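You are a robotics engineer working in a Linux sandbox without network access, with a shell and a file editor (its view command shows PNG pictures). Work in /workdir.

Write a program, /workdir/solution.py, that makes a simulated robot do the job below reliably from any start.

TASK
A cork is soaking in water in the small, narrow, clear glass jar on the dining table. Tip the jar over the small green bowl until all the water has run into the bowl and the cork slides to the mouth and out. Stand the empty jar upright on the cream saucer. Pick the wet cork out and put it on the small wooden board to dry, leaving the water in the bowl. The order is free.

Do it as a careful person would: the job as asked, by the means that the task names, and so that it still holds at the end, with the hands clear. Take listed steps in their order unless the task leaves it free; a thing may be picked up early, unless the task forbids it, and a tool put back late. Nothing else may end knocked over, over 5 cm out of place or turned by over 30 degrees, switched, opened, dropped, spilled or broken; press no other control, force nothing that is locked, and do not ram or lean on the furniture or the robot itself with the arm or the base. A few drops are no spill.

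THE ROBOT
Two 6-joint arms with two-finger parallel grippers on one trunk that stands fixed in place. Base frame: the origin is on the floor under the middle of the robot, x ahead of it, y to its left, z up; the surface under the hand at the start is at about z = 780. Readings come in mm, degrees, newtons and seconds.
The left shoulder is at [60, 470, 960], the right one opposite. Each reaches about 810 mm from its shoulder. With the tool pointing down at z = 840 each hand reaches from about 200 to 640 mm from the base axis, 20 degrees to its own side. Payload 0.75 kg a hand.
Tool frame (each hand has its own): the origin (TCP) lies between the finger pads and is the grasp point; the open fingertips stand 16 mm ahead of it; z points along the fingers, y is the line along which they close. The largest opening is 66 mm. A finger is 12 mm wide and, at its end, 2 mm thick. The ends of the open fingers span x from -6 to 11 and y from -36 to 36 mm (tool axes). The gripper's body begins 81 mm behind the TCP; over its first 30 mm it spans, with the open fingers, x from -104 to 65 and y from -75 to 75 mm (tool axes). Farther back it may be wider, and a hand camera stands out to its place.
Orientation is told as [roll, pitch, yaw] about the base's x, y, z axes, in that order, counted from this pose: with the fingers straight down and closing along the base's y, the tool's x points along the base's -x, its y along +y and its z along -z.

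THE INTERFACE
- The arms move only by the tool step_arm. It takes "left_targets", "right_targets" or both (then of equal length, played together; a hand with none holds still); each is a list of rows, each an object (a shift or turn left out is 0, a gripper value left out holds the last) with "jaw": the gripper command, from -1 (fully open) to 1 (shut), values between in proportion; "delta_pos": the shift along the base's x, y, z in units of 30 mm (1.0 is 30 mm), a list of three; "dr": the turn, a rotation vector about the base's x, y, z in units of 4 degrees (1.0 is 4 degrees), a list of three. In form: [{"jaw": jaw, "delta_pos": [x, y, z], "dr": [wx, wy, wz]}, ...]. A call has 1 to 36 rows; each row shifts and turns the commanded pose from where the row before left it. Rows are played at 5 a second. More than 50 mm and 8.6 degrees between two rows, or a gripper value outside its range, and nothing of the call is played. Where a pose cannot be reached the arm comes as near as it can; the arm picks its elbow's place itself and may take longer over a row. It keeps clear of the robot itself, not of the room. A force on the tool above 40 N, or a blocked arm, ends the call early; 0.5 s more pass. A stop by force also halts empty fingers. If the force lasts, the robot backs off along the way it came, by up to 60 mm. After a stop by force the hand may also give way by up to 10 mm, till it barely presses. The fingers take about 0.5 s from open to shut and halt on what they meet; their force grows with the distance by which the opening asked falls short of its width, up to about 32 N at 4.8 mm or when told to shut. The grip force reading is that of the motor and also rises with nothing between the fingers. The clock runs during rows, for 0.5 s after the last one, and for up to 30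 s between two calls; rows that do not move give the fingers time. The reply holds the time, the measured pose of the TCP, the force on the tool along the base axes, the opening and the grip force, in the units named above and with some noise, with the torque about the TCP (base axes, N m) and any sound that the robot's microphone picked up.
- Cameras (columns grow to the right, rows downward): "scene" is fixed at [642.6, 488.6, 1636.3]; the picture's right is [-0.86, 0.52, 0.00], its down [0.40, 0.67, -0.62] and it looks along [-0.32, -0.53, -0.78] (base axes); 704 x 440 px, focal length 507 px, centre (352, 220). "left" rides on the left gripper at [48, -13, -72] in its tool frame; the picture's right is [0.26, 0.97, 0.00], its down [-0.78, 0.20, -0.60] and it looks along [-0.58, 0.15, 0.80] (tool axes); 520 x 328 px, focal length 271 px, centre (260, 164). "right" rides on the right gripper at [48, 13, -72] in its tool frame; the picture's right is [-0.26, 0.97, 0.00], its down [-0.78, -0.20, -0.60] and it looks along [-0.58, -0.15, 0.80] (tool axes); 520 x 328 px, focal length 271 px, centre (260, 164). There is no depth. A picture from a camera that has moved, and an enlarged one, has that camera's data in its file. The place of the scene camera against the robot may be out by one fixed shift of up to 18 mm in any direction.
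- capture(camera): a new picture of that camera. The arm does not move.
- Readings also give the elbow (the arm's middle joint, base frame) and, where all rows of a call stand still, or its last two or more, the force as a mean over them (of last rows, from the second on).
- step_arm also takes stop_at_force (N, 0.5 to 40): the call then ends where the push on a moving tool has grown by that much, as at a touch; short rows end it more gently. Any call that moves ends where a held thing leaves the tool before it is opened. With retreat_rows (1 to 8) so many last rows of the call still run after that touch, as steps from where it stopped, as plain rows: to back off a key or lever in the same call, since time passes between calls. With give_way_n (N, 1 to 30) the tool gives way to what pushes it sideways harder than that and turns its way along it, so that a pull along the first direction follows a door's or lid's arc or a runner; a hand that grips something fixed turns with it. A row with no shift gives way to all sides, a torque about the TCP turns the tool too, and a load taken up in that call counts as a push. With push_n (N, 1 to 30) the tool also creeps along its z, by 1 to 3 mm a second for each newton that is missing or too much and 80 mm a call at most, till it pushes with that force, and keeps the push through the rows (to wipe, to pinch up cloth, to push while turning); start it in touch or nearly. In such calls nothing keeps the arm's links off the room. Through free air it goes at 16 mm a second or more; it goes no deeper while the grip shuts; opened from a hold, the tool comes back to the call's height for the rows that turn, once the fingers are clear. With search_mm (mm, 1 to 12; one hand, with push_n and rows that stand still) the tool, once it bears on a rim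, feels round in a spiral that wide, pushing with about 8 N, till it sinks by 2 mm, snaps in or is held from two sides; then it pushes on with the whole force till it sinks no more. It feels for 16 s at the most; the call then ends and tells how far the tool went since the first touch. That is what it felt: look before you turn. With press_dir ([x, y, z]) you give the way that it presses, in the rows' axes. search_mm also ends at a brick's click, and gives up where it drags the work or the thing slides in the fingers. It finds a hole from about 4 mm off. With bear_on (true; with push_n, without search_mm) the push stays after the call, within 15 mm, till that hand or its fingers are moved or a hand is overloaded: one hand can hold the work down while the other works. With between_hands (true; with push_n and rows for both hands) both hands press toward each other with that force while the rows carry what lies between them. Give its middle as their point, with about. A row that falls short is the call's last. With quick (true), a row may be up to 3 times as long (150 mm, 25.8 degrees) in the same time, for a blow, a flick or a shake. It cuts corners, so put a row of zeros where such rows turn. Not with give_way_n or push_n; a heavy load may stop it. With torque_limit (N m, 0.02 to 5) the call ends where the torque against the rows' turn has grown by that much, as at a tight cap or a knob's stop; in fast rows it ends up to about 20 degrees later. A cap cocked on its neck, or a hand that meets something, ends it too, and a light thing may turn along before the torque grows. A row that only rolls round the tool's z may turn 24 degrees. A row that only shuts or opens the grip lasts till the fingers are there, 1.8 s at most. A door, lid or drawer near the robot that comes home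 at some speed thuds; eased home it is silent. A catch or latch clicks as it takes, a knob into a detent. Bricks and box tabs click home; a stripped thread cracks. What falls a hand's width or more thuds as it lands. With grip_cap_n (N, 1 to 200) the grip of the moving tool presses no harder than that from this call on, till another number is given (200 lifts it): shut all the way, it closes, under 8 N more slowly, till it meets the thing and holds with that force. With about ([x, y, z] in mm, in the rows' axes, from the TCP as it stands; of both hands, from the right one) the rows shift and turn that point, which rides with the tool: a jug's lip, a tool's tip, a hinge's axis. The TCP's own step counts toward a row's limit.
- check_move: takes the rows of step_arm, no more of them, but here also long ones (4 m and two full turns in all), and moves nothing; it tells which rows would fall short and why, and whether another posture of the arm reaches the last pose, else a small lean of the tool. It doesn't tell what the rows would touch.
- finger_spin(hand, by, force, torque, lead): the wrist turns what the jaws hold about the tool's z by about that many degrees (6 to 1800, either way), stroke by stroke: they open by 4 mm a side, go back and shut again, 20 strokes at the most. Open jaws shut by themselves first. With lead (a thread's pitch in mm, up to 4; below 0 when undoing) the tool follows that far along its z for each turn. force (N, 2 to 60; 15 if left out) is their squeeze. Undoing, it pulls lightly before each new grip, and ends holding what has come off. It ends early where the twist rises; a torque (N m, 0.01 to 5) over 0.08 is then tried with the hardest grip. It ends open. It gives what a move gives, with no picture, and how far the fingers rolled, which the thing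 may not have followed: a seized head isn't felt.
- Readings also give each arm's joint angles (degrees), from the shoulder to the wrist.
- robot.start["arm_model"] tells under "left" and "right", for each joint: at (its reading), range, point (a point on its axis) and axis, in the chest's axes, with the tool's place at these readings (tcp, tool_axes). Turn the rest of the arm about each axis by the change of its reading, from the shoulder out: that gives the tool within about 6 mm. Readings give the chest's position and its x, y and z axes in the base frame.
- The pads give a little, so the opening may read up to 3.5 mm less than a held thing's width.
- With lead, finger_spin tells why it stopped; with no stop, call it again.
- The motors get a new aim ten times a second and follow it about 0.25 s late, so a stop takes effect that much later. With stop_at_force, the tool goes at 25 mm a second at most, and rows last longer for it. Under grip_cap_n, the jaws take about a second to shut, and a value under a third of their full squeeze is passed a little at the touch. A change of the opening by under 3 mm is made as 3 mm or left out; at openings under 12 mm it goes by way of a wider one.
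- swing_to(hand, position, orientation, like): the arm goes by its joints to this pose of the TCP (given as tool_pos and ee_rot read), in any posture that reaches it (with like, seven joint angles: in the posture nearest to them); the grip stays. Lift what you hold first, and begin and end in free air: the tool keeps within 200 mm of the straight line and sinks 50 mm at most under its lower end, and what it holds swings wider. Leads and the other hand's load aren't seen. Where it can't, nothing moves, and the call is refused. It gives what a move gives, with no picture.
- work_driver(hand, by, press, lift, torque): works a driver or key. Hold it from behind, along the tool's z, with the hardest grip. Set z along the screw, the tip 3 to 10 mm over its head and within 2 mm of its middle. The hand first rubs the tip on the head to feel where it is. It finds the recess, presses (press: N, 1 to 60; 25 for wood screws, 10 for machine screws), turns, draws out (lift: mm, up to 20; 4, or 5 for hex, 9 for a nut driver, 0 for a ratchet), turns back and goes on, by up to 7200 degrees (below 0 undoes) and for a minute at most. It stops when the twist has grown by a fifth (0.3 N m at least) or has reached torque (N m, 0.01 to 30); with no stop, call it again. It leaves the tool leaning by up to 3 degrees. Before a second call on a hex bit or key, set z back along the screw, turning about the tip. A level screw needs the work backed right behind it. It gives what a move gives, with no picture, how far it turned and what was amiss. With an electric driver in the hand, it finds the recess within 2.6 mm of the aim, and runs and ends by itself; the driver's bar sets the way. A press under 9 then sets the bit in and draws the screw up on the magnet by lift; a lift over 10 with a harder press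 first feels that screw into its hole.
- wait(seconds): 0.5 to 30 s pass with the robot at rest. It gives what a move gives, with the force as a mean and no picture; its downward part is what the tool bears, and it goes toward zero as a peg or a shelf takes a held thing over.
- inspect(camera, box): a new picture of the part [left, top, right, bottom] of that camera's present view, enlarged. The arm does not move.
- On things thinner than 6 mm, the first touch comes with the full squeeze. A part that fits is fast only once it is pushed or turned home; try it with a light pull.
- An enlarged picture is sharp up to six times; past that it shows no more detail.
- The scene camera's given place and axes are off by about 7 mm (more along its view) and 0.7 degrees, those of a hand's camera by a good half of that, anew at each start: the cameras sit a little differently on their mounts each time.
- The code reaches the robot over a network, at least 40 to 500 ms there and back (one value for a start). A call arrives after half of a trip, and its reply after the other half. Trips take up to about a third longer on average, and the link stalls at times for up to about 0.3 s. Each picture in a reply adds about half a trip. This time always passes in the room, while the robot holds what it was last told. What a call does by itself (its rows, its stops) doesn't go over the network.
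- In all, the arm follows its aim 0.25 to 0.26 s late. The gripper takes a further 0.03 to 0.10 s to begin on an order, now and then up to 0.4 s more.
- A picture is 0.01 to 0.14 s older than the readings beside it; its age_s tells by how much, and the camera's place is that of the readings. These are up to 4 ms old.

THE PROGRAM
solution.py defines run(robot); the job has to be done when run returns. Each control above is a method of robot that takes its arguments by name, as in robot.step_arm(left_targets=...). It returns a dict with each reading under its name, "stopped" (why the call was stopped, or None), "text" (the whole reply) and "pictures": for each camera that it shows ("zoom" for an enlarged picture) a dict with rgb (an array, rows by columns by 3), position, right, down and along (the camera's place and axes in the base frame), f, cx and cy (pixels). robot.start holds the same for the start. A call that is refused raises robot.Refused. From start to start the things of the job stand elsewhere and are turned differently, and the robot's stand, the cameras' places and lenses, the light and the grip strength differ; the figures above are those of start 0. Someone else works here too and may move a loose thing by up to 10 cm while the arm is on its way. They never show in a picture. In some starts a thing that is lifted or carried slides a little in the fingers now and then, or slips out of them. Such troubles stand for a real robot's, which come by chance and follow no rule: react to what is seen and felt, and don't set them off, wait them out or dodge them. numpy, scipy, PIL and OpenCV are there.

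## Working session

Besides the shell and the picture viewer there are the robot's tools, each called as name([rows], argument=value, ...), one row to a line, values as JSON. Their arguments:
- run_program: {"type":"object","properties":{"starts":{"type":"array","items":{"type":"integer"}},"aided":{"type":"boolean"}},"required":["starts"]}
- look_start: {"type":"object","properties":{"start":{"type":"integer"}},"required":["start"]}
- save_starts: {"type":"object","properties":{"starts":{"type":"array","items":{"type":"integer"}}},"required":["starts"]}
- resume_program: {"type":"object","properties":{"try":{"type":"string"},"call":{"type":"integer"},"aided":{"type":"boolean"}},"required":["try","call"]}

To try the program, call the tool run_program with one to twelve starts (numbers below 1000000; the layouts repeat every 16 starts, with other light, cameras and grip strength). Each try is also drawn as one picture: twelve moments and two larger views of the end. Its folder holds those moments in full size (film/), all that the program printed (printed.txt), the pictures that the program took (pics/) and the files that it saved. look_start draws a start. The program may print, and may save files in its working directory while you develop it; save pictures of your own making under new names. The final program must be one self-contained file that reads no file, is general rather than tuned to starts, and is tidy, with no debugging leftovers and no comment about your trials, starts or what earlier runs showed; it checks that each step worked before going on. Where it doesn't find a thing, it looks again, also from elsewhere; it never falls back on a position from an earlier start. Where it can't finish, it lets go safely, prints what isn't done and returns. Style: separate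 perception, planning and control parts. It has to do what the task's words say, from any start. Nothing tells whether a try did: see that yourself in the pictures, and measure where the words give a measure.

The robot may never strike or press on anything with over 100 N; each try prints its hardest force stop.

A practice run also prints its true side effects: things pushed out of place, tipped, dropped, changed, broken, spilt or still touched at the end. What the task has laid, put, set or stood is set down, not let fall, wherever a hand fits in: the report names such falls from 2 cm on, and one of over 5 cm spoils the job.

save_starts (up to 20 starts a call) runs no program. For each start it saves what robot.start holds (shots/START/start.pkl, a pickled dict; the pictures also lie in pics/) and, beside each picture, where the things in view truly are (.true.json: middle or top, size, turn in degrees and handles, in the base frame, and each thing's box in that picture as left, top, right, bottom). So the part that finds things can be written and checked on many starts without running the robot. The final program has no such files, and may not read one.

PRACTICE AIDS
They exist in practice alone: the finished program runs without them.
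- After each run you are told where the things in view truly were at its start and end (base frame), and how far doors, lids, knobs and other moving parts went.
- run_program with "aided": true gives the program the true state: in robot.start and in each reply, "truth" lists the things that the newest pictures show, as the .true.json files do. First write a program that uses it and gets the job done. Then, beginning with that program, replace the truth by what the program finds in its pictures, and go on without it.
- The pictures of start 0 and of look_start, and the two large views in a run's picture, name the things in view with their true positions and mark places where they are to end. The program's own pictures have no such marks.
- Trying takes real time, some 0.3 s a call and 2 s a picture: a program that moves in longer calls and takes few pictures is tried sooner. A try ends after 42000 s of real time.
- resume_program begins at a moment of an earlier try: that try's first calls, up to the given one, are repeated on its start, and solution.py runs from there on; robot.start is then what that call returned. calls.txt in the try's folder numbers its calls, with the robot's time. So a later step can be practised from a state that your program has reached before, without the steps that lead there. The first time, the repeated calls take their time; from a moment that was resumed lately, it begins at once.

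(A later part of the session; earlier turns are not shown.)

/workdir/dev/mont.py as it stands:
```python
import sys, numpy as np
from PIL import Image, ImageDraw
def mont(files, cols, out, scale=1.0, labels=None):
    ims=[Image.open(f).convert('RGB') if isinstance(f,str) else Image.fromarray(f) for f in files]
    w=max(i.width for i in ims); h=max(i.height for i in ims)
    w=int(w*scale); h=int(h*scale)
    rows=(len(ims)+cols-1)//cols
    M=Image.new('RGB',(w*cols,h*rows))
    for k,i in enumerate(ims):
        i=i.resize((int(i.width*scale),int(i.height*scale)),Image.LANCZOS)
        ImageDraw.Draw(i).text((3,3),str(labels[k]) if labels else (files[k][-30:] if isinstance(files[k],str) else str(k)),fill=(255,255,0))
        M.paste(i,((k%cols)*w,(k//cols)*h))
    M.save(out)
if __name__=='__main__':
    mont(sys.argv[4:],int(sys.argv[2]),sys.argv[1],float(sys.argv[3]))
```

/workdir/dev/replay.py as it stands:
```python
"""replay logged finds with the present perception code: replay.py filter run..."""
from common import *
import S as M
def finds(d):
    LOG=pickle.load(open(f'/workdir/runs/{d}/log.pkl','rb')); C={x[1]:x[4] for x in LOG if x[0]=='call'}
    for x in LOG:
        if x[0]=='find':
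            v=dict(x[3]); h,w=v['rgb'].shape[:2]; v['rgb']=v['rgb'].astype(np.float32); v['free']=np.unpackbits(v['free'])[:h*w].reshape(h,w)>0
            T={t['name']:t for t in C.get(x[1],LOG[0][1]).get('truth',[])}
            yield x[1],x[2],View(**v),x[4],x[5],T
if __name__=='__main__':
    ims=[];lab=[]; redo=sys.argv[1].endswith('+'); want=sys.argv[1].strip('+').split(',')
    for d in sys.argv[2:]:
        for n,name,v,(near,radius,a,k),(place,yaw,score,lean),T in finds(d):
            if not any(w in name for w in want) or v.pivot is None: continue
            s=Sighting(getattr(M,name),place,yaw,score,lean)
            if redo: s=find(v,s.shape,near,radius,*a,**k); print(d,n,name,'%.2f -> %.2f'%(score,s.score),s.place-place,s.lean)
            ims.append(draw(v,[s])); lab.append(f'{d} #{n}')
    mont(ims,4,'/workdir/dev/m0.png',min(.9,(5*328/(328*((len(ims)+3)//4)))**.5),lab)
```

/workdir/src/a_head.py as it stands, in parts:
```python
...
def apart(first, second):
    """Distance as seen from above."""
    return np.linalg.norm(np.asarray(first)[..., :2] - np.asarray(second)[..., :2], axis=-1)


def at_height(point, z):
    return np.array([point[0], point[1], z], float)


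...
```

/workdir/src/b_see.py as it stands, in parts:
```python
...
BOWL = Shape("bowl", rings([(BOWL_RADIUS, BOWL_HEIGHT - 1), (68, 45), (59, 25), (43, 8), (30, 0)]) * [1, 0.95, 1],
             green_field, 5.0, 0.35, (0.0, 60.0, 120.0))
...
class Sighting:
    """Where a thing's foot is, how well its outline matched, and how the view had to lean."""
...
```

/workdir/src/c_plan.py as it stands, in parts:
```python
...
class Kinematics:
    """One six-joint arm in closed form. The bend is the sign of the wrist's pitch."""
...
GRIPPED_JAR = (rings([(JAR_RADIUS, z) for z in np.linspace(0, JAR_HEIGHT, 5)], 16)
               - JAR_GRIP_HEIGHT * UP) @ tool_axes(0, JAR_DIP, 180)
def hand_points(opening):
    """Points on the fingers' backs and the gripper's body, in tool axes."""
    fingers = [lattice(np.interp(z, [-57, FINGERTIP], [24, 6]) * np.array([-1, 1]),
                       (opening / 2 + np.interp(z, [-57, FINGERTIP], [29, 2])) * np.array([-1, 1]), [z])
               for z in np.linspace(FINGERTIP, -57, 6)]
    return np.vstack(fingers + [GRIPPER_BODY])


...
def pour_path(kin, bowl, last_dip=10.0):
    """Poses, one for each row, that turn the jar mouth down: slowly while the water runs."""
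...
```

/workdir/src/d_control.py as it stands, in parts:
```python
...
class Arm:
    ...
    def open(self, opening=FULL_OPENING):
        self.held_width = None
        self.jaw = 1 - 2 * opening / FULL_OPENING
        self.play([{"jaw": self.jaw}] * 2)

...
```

```bash
cd /workdir && cut -c1-220 runs/004_start8/printed.txt | head -60; cd dev; cat an_f3.py an_f4.py; python an_f4.py | tail -40; python t_plan.py
```

```text
      true glass jar [470.0, 70.0, 828.0]
      true bowl [555.0, -90.0, 812.0]
      true saucer [470.0, 230.0, 789.0]
      true wooden board [470.0, -280.0, 791.0]
#0   find bowl 0.80 [ 564.5 -102.8  781.1] yaw 119 lean [0. 0.] moved [ 114.5 -102.8    0.1] 0.92s
#0   find saucer 1.00 [476.5 220.6 781.2] yaw 1 lean [0. 0.] moved [ 26.5 220.6   0.2] 0.24s
#0   find board 0.83 [ 478.4 -291.   781. ] yaw 90 lean [0. 0.] moved [  28.4 -291.    -0. ] 1.62s
#1 r t=5.5 n=9 [ 359.1 -330.3 1061. ] err [ 0.1 -0.8  1.4] dq [-1.   0.4 -0.6  1.5  0.9 -0.9] way --++-- F [13.5, 6.5, 7.1] w 66.0
      true cork [470.  70. 812.] tilt 35 yaw -89.0
      mount left [ 4.1 -1.7 -5.1] 0.70
#3   find jar 0.76 [467.9  67.7 782.4] yaw -3 lean [ 0.4 -1.1] moved [-52.7   8.8   1.4] 0.28s
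#4 l t=11.6 n=4 [467.9  67.7 947.4] err [-2.  -4.4 -4.1] dq [ 0.5  0.8 -0.3 -0.9 -0.3  0.4] way +-+-++ F [10.7, -13.9, -4.7] w 66.0
      mount left [ 4.1 -1.5 -4.8] 0.89
#5   find jar 0.93 [469.   68.7 785. ] yaw 3 lean [ 0.3 -0.8] moved [1.1 1.  2.6] 0.30s
#6 l t=13.8 n=2 [469.   68.7 905. ] err [2.9 3.  4.4] dq [-0.6 -0.6  0.3 -0.9  0.5  0.7] way -++-++ F [-1.5, -2.3, 5.2] w 66.0
#7   find jar 0.85 [468.2  69.4 786.7] yaw 1 lean [ 1.  -0.6] moved [-0.7  0.6  1.7] 0.37s
#8 l t=15.9 n=1 [468.2  69.4 909.4] err [-2.9 -2.9 -0.6] dq [ 0.5  0.1 -0.2  1.1 -0.4 -0.9] way ++-+-- F [-6.5, 11.6, 2.5] w 66.0
#9 l t=17.0 n=1 [468.2  69.4 909.4] err [ 1.2  2.1 -1.3] dq [-0.2  0.1  0.2 -0.6 -0.1  0.7] way --+-++ F [8.4, -11.7, -4.4] w 66.0
#10 l t=18.1 n=1 [468.2  69.4 909.4] err [-2.3 -3.   0. ] dq [ 0.4  0.1 -0.4  1.8  0.1 -2. ] way +--++- F [-0.7, -0.1, -7.7] w 66.0
#11 l t=20.4 n=7 [468.2  69.4 851.7] err [3.1 3.4 3.6] dq [-0.5 -0.5  0.2 -0.1 -0.   0. ] way -++--+ F [2.5, -1.6, 5.0] w 66.0
#12 jaw 47.2 22.8 [471.9, 73.4, 854.7]
#13 l t=24.6 n=6 [471.9  73.4 956. ] err [ 1.5  0.9 -7.4] dq [-0.2  0.8 -0.1 -0.1 -0.1  0.1] way ---+-- F [2.2, -1.5, -7.7] w 47.1
#14 l t=25.7 n=1 [473.4  74.3 966.1] err [ 0.3  0.2 -0.9] dq [ 0.   0.1  0.1 -0.7 -0.1  0.9] way ---+-- F [2.0, -1.5, -10.1] w 47.1
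#15 l t=28.1 n=7 [ 538.1  -72.8 1016.1] err [-5.4 -3.9  4.4] dq [ 0.5 -0.2 -0.6  0.7 -0.6 -0.7] way ++-+-- F [-18.5, 25.0, -6.2] w 47.1
      true glass jar [533. -76. 996.] tilt 1 yaw -99.0
      true cork [532. -76. 978.] tilt 38 yaw -83.0
#16   find bowl 0.64 [ 548.  -101.5  787.1] yaw 128 lean [-2.4  0. ] moved [-16.6   1.3   5.9] 0.11s
#17 l t=30.0 n=3 [535.  -86.3 952.1] err [ 0.4 -0.2  1.5] dq [ 0.  -0.3  0.7 -1.2  0.7  1.2] way ++--++ F [-10.3, 16.5, 1.8] w 47.1
      true glass jar [536. -86. 928.] tilt 1 yaw -95.0
      true cork [536. -86. 911.] tilt 39 yaw -79.0
#18   find bowl 0.80 [ 549.5 -105.7  790.4] yaw 130 lean [-5.6  0.1] moved [ 1.5 -4.2  3.3] 0.11s
#19   cork share 0.299
#20 l t=32.1 n=2 [ 549.5 -105.7  935.4] err [ 3.6  3.5 -1.8] dq [-0.4  0.4 -0.7  0.7 -0.7 -0.9] way -+-+-- F [-19.4, 26.3, -1.1] w 47.1
#21 l t=37.4 n=22 [589.  -93.4 904.7] err [-4.5 -2.8 -7.6] dq [ 0.3  0.2  0.8 -0.5  0.6  0.1] way +-+-+- F [5.3, -7.7, -6.6] w 47.1
#22 l t=43.1 n=24 [ 559.4 -111.8  925.3] err [-1.9 -1.4 -8.7] dq [ 0.2  0.8 -0.1 -0.2 -0.   0.7] way +-+--+ F [16.5, -16.3, -14.1] w 47.1
#23 l t=50.2 n=26 [ 549.5 -105.7  945.4] err [0.5 0.4 6.6] dq [-0.1 -0.1 -0.9  0.9 -0.8 -1.2] way ++---+ F [-11.2, 19.0, -2.8] w 47.1
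      true glass jar [ 550. -104.  928.] tilt 1 yaw -103.0
      true cork [555. -91. 798.] tilt 90 yaw 58.0
#24   cork share 0.035
#25 l t=51.7 n=1 [ 550.  -105.3  966.2] err [-0.2  0.2  8.5] dq [ 0.1 -0.6 -0.2 -0.3 -0.2  0.4] way ++-+-- F [-14.5, 21.9, -1.6] w 47.1
   TEXT stopped in row 3 (left hand): the force on the tool passed its limit at 47 N (the readings are from after the stop); the commanded pose is now the measured one ['stops so far: 1, the hardest at 47 N', 'stopped in
#26 l t=53.0 n=13 [ 476.5  220.6 1016.2] err [  70.3 -315.8  -75.5] dq [ 11.9  57.8 -82.4  46.3  -9.6 -56.5] way 000000 F [-14.0, 20.2, -3.8] w 47.1
the left arm was stopped: stopped in row 3 (left hand): the force on the tool passed its limit at 47 N (the readings are from after the stop); the commanded pose is now the measured one
from common import *
from scipy.optimize import minimize
D=[]
for d in sys.argv[1:]:
  LOG=pickle.load(open(f'/workdir/runs/{d}/log.pkl','rb'))
  for side in ('left','right'):
    k=Kinematics(LOG[0][1],side); M=[m for m in LOG if m[0]=='move' and m[2]==side and m[10] and m[8].any() and np.abs(m[5]-m[4]).max()<3]
    if len(M)>4: D.append((d,side,k,M))
def errs(k,M,play,mode):
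    E=[]; prev=None
    for m in M:
        qn=m[6]-m[8]*play
        if prev is not None:
            if mode=='joint': e=k.pose(m[5])[0]-k.pose(qn+prev[0])[0]
            else: e=k.pose(m[5])[0]-k.pose(qn)[0]-prev[1]
            E.append(e)
        prev=(m[5]-qn,k.pose(m[5])[0]-k.pose(qn)[0])
    return np.array(E)
for mode in ('joint','cart'):
  for d,side,k,M in D:
    f=lambda x:np.linalg.norm(errs(k,M,np.r_[x,0,0,0],mode),axis=1).mean()
    o=minimize(f,[.1,1,.3],method='Nelder-Mead',options=dict(xatol=.02,fatol=.02)); 
    print(mode,d,side,len(M),'play',o.x.round(2).tolist(),'err %.1f'%o.fun,'| used %.1f'%np.linalg.norm(errs(k,M,JOINT_PLAY,mode),axis=1).mean(),'| fixed',np.abs(errs(k,M,np.array([.08,1.0,.33,0,0,0]),mode)).mean(0))
from common import *
for d in sys.argv[1:]:
  LOG=pickle.load(open(f'/workdir/runs/{d}/log.pkl','rb')); C={x[1]:x[4] for x in LOG if x[0]=='call'}
  for side in ('left','right'):
    k=Kinematics(LOG[0][1],side); M=[m for m in LOG if m[0]=='move' and m[2]==side and m[10]]
    if len(M)<4: continue
    b=np.array([m[5][2]-k.crank for m in M]); F=np.array([np.linalg.norm(C[m[1]][side+'_wrist_force']) for m in M])
    print(d,side,' '.join('%d:%s'%(lo,'%.0f'%F[(b>=lo)&(b<lo+6)].max() if ((b>=lo)&(b<lo+6)).any() else '-') for lo in range(12,100,6)))
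[-1.  1.  1. -1.  1. -1.] [-1.  1.  1. -1.  1. -1.] 1.0 305.810676726631 300.0280820190003 199.710840967635 11.215978430378083 11.215978430378083
[ 60.3  16.8  62.4   0.  101.4  60.3] [60.3, 16.7, 0.0, 62.5, 0.1, 101.3, 60.3]
[1. 1. 1. 1. 1. 1.] [1. 1. 1. 1. 1. 1.] -1.0 305.8617171206622 299.9692817606496 199.71484671901587 11.227773071376124 11.227773071376127
[60.1 13.7 67.  -0.1 99.9 60.1] [60.1, 13.7, 0.0, 67.0, -0.1, 100.0, 60.0]
0 jar sw 20 slack 20 saucer sw 20 slack 24 pour sw 20 slack 14 z 926 894 916 cork dist 526 tilt 0 slack 42 0.01 0.05
1 jar sw 20 slack 26 saucer sw 20 slack 16 pour sw 20 slack 14 z 926 894 916 cork dist 557 tilt 0 slack 35 0.01 0.05
2 jar sw 20 slack 23 saucer sw 20 slack 21 pour sw 20 slack 14 z 926 894 916 cork dist 584 tilt 6 slack 33 0.01 0.06
3 jar sw 20 slack 23 saucer sw 20 slack 21 pour sw 20 slack 14 z 926 894 916 cork dist 551 tilt 0 slack 36 0.01 0.05
4 jar sw 20 slack 23 saucer sw 20 slack 18 pour sw 20 slack 14 z 926 894 916 cork dist 528 tilt 0 slack 41 0.01 0.05
5 jar sw 20 slack 23 saucer sw 20 slack 18 pour sw 20 slack 14 z 926 894 916 cork dist 500 tilt 0 slack 47 0.01 0.05
6 jar sw 20 slack 23 saucer sw 20 slack 18 pour sw 20 slack 14 z 926 894 916 cork dist 516 tilt 0 slack 44 0.01 0.05
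7 jar sw 20 slack 18 saucer sw 20 slack 25 pour sw 20 slack 14 z 926 894 916 cork dist 496 tilt 0 slack 48 0.01 0.05
8 jar sw 20 slack 20 saucer sw 20 slack 24 pour sw 12 slack 7 z 926 894 916 cork dist 624 tilt 15 slack 31 0.01 0.05
9 jar sw 20 slack 26 saucer sw 20 slack 16 pour sw 20 slack 14 z 926 894 916 cork dist 622 tilt 15 slack 31 0.01 0.05
10 jar sw 20 slack 20 saucer sw 20 slack 24 pour sw 20 slack 14 z 926 894 916 cork dist 531 tilt 0 slack 41 0.01 0.05
11 jar sw 20 slack 20 saucer sw 20 slack 24 pour sw 20 slack 15 z 926 894 916 cork dist 604 tilt 12 slack 33 0.01 0.05
12 jar sw 20 slack 18 saucer sw 20 slack 25 pour sw 15 slack 8 z 926 894 916 cork dist 573 tilt 3 slack 33 0.01 0.05
13 jar sw 20 slack 18 saucer sw 20 slack 25 pour sw 20 slack 14 z 926 894 916 cork dist 451 tilt 0 slack 53 0.01 0.05
14 jar sw 20 slack 18 saucer sw 20 slack 25 pour sw 20 slack 15 z 926 894 916 cork dist 475 tilt 0 slack 51 0.01 0.05
15 jar sw 20 slack 17 saucer sw 20 slack 22 pour sw 20 slack 15 z 926 894 916 cork dist 514 tilt 0 slack 44 0.01 0.05
[  0.   0. 145.] [ 63.1  50.   54.  133.4 -30.3  57.2] nan
[  8.5   7.8 148.9] [ 62.   48.9  55.2 134.2 -29.3  41.9] 11.732689009964798
[ 16.5  14.2 149.9] [ 60.9  48.4  56.  134.9 -28.4  26.9] 23.41234351252298
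[ 23.8  19.  147.9] [ 60.   48.4  56.5 135.3 -27.5  12.2] 34.98159937027283
[ 30.3  22.1 143.6] [ 59.3  48.8  56.5 135.5 -26.7  -2.2] 46.37382895711392
[ 37.1  22.  136.3] [ 58.8  49.8  57.2 129.4 -24.1 -10.5] 58.23870023369972
[ 39.7  21.3 121.7] [ 58.7  51.3  58.  122.5 -22.1  -9.4] 63.46561838019394
[ 42.1  20.3 119.2] [ 58.6  51.9  58.1 118.  -21.3 -11.1] 68.70359437832488
[ 42.2  18.3 116.4] [ 58.8  52.4  58.3 112.9 -20.8 -12. ] 73.94092055685901
[ 41.4  16.  113.3] [ 59.1  53.   58.6 107.3 -20.5 -12.4] 79.16570245684203
[ 40.1  13.7 114. ] [ 59.4  53.2  58.8 102.8 -20.5 -13.8] 84.36530566746889
[ 38.6  11.4 114.3] [ 59.7  53.5  59.   98.1 -20.7 -15.1] 89.5257994578741
[ 36.7   9.2 113.5] [ 60.1  53.8  59.3  93.1 -21.  -16.1] 94.63133948419984
[ 34.5   7.  114.9] [ 60.4  53.9  59.6  88.9 -21.5 -17.9] 99.66343632412656
[ 32.1   4.9 115.7] [ 60.8  54.1  60.   84.7 -22.2 -19.7] 104.60005541175877
[ 29.5   2.9 119.7] [ 61.2  53.9  60.4  81.5 -22.9 -22.6] 109.41449202216418
[ 24.9   0.  126.8] [ 61.9  53.5  61.1  76.6 -24.2 -27.7] 117.07455279434033
[ 20.1  -2.4 131.8] [ 62.5  53.2  61.9  71.7 -25.7 -32.9] 124.09720839635611
[ 15.6  -4.2 134.7] [ 63.1  53.2  62.8  66.9 -27.5 -38. ] 130.19392186496134
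[ 11.6  -5.5 135.4] [ 63.6  53.4  63.6  62.2 -29.5 -43.4] 134.97778809231843/workdir/dev/t_plan.py:18: RuntimeWarning: invalid value encountered in arccos
  for p,a in P[::2]: print(p-T['bowl'],L.joints(p,a,-1),np.degrees(np.arccos((a@tool_axes(0,33,180)[2])[2])))
```

```bash
cd /workdir/dev && python replay.py CORK 004_start1 004_start13 && grep -h "true cork" ../runs/004_start1/printed.txt | cut -c1-100; for s in $(seq 0 15); do python - <<E
import json
T={t['name']:t for t in json.load(open('/workdir/shots/$s/pics/000_scene.true.json'))['things']}
print($s, T.get('cork',{}).get('centre'), T.get('cork',{}).get('tilt'), T['glass jar']['centre'], T['bowl']['centre'])
E
done
```

```text
      true cork [420. 120. 810.] tilt 34 yaw -86.0
      true cork [391. -61. 972.] tilt 36 yaw -99.0
      true cork [413. -40. 903.] tilt 36 yaw -96.0
      true cork [401. -45. 805.] tilt 180 yaw -68.0
      true cork [419. -39. 805.] tilt 180 yaw -70.0
      true cork [420. -37. 805.] tilt 180 yaw -75.0
      true cork [ 378. -176. 1008.] tilt 179 yaw -74.0
      true cork [ 407. -189.  925.] tilt 179 yaw -74.0
      true cork [ 414. -225.  821.] tilt 180 yaw -74.0
0 None None [470.0, 70.0, 828.0] [402.0, -70.0, 811.0]
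1 None None [420.0, 120.0, 828.0] [418.0, -43.0, 812.0]
2 None None [470.0, 120.0, 828.0] [434.0, -22.0, 812.0]
3 None None [470.0, 120.0, 828.0] [396.0, -33.0, 812.0]
4 None None [420.0, 70.0, 828.0] [401.0, -67.0, 812.0]
5 None None [420.0, 70.0, 828.0] [354.0, -65.0, 812.0]
6 None None [420.0, 70.0, 828.0] [404.0, -85.0, 812.0]
7 None None [470.0, 20.0, 828.0] [400.0, -109.0, 812.0]
8 None None [470.0, 70.0, 828.0] [555.0, -90.0, 812.0]
9 [420.0, 120.0, 809.0] 34 [420.0, 120.0, 828.0] [504.0, -34.0, 812.0]
10 None None [470.0, 70.0, 828.0] [403.0, -65.0, 812.0]
11 None None [470.0, 70.0, 828.0] [510.0, -67.0, 812.0]
12 None None [470.0, 20.0, 828.0] [514.0, -120.0, 812.0]
13 [470.0, 20.0, 809.0] 34 [470.0, 20.0, 828.0] [367.0, -140.0, 812.0]
14 None None [470.0, 20.0, 828.0] [404.0, -142.0, 811.0]
15 None None [520.0, 20.0, 828.0] [446.0, -130.0, 811.0]
```

View /workdir/dev/m0.png

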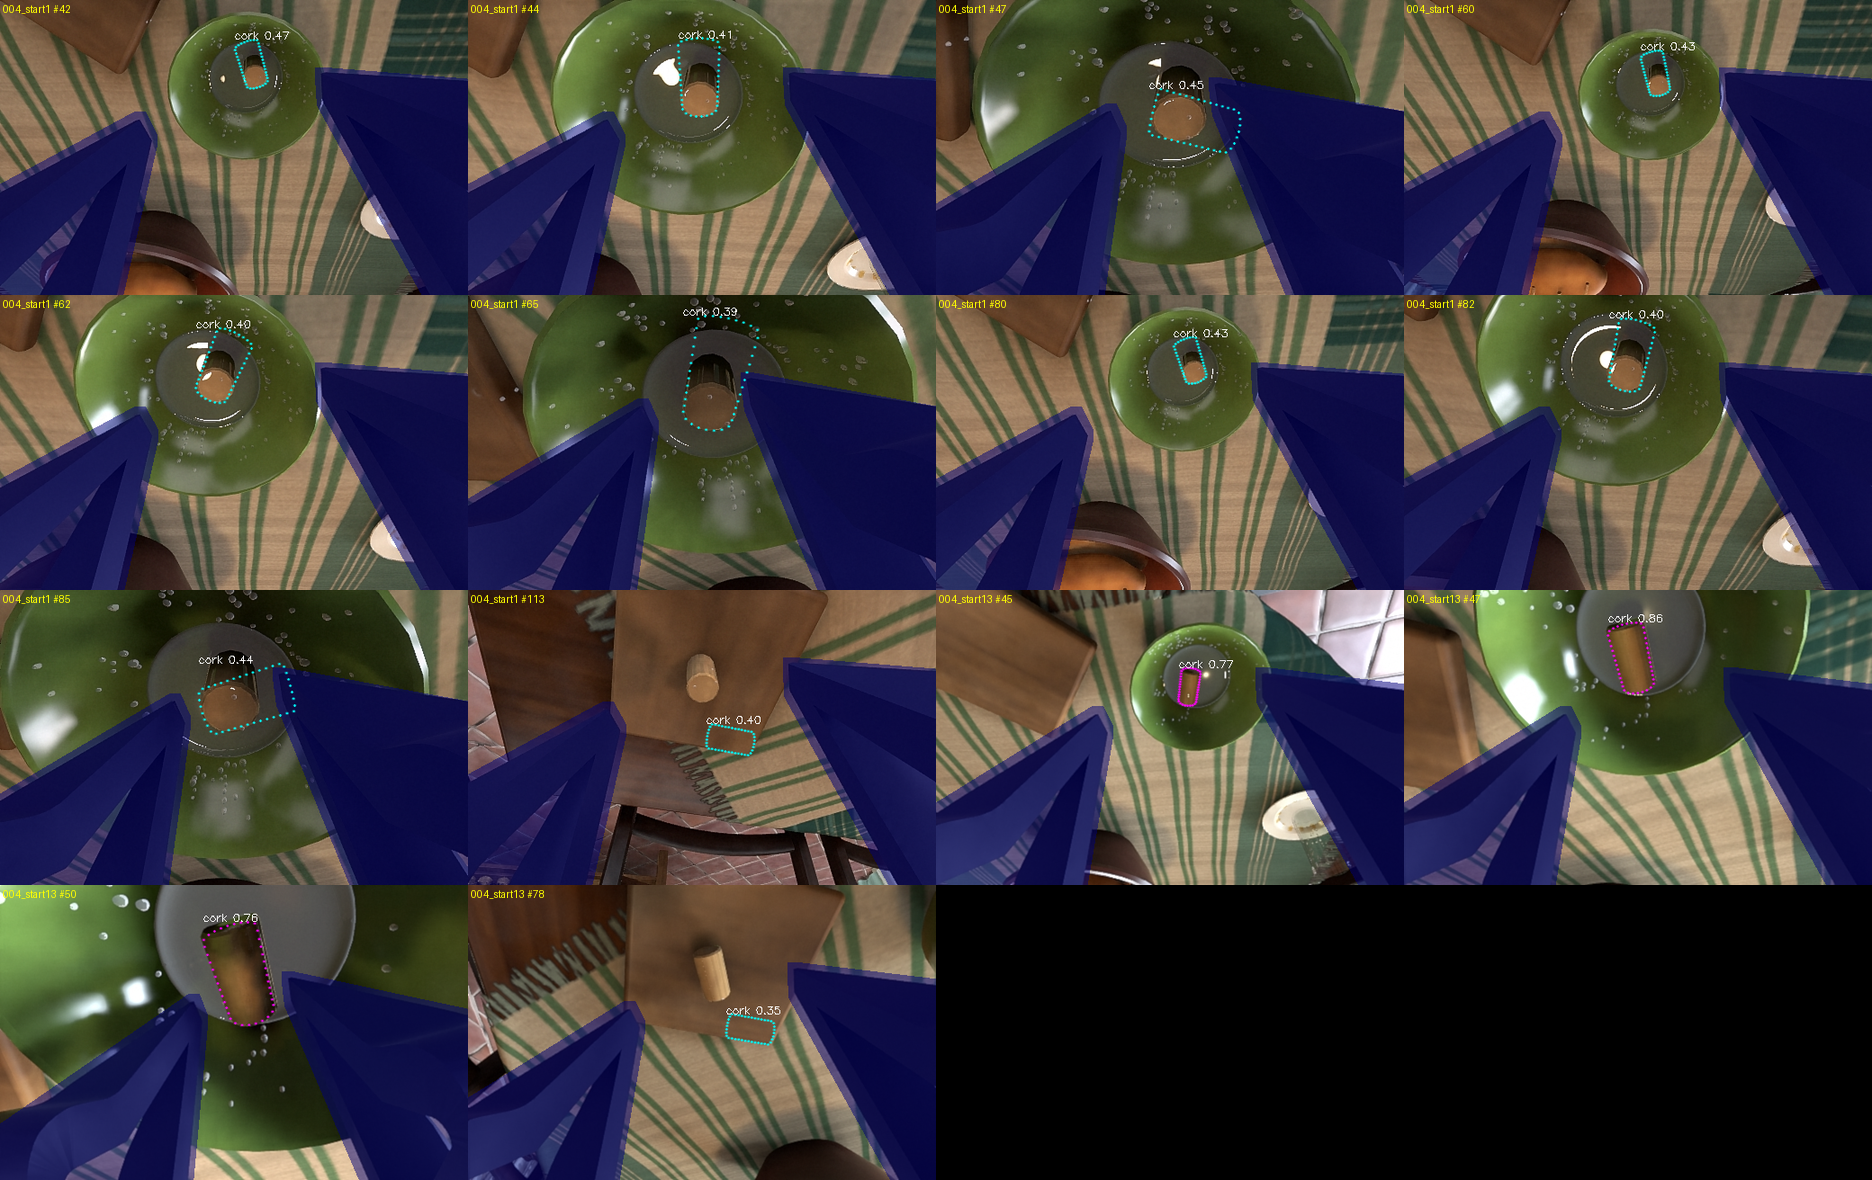

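```bash
cd /workdir/dev && cat > t_obs.py <<'E'
from common import *
r=pickle.load(open('/workdir/shots/0/start.pkl','rb')); L=Kinematics(r,'left'); print(L.limits.T)
for t in json.load(open(f'/workdir/shots/0/pics/000_scene.true.json'))['things']: print({k:v for k,v in t.items() if k not in('box',)})
for s in range(16):
    TT=json.load(open(f'/workdir/shots/{s}/pics/000_scene.true.json'))['things']; T={t['name']:at_height(t['centre'],781) for t in TT}
    bowl=Sighting(BOWL,T['bowl'],0,1,np.zeros(2)); bb=T['glass jar']+[334,-94,0]
    P=pour_path(L,bowl); cl=[]
    for p,a in P:
        X=np.vstack([hand_points(52),GRIPPED_JAR])@a.T+p; X=X[X[:,2]<781+120]
        cl.append((apart(X,bb)-140).min() if len(X) else 999)
    print(s,'bowl dist %.0f'%apart(T['bowl'],L.shoulder),'bread clearance %.0f'%min(cl))
E
python t_obs.py | cut -c1-260
```

```text
[[-175. -104.    2. -175. -105. -175.]
 [ 175.   70.  178.  175.  126.  175.]]
{'name': 'glass jar', 'centre': [470.0, 70.0, 828.0], 'size': [52.0, 52.0, 95.0], 'yaw': -90.0, 'tilt': 0, 'foot_top_z': [781.0, 876.0]}
{'name': 'bowl', 'centre': [402.0, -70.0, 811.0], 'size': [140.0, 133.0, 61.0], 'yaw': -136.0, 'tilt': 0, 'foot_top_z': [781.0, 842.0]}
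{'name': 'saucer', 'centre': [470.0, 230.0, 789.0], 'size': [150.0, 150.0, 17.0], 'yaw': -90.0, 'tilt': 0, 'foot_top_z': [781.0, 798.0]}
{'name': 'wooden board', 'centre': [470.0, -280.0, 791.0], 'size': [160.0, 150.0, 20.0], 'yaw': -90.0, 'tilt': 0, 'foot_top_z': [781.0, 801.0]}
0 bowl dist 639 bread clearance 151
1 bowl dist 626 bread clearance 88
2 bowl dist 618 bread clearance 121
3 bowl dist 605 bread clearance 158
4 bowl dist 636 bread clearance 102
5 bowl dist 611 bread clearance 147
6 bowl dist 653 bread clearance 100
7 bowl dist 672 bread clearance 151
8 bowl dist 748 bread clearance 2
9 bowl dist 672 bread clearance 5
10 bowl dist 636 bread clearance 150
11 bowl dist 701 bread clearance 46
12 bowl dist 745 bread clearance 39
13 bowl dist 683 bread clearance 186
14 bowl dist 702 bread clearance 150
15 bowl dist 714 bread clearance 158
```

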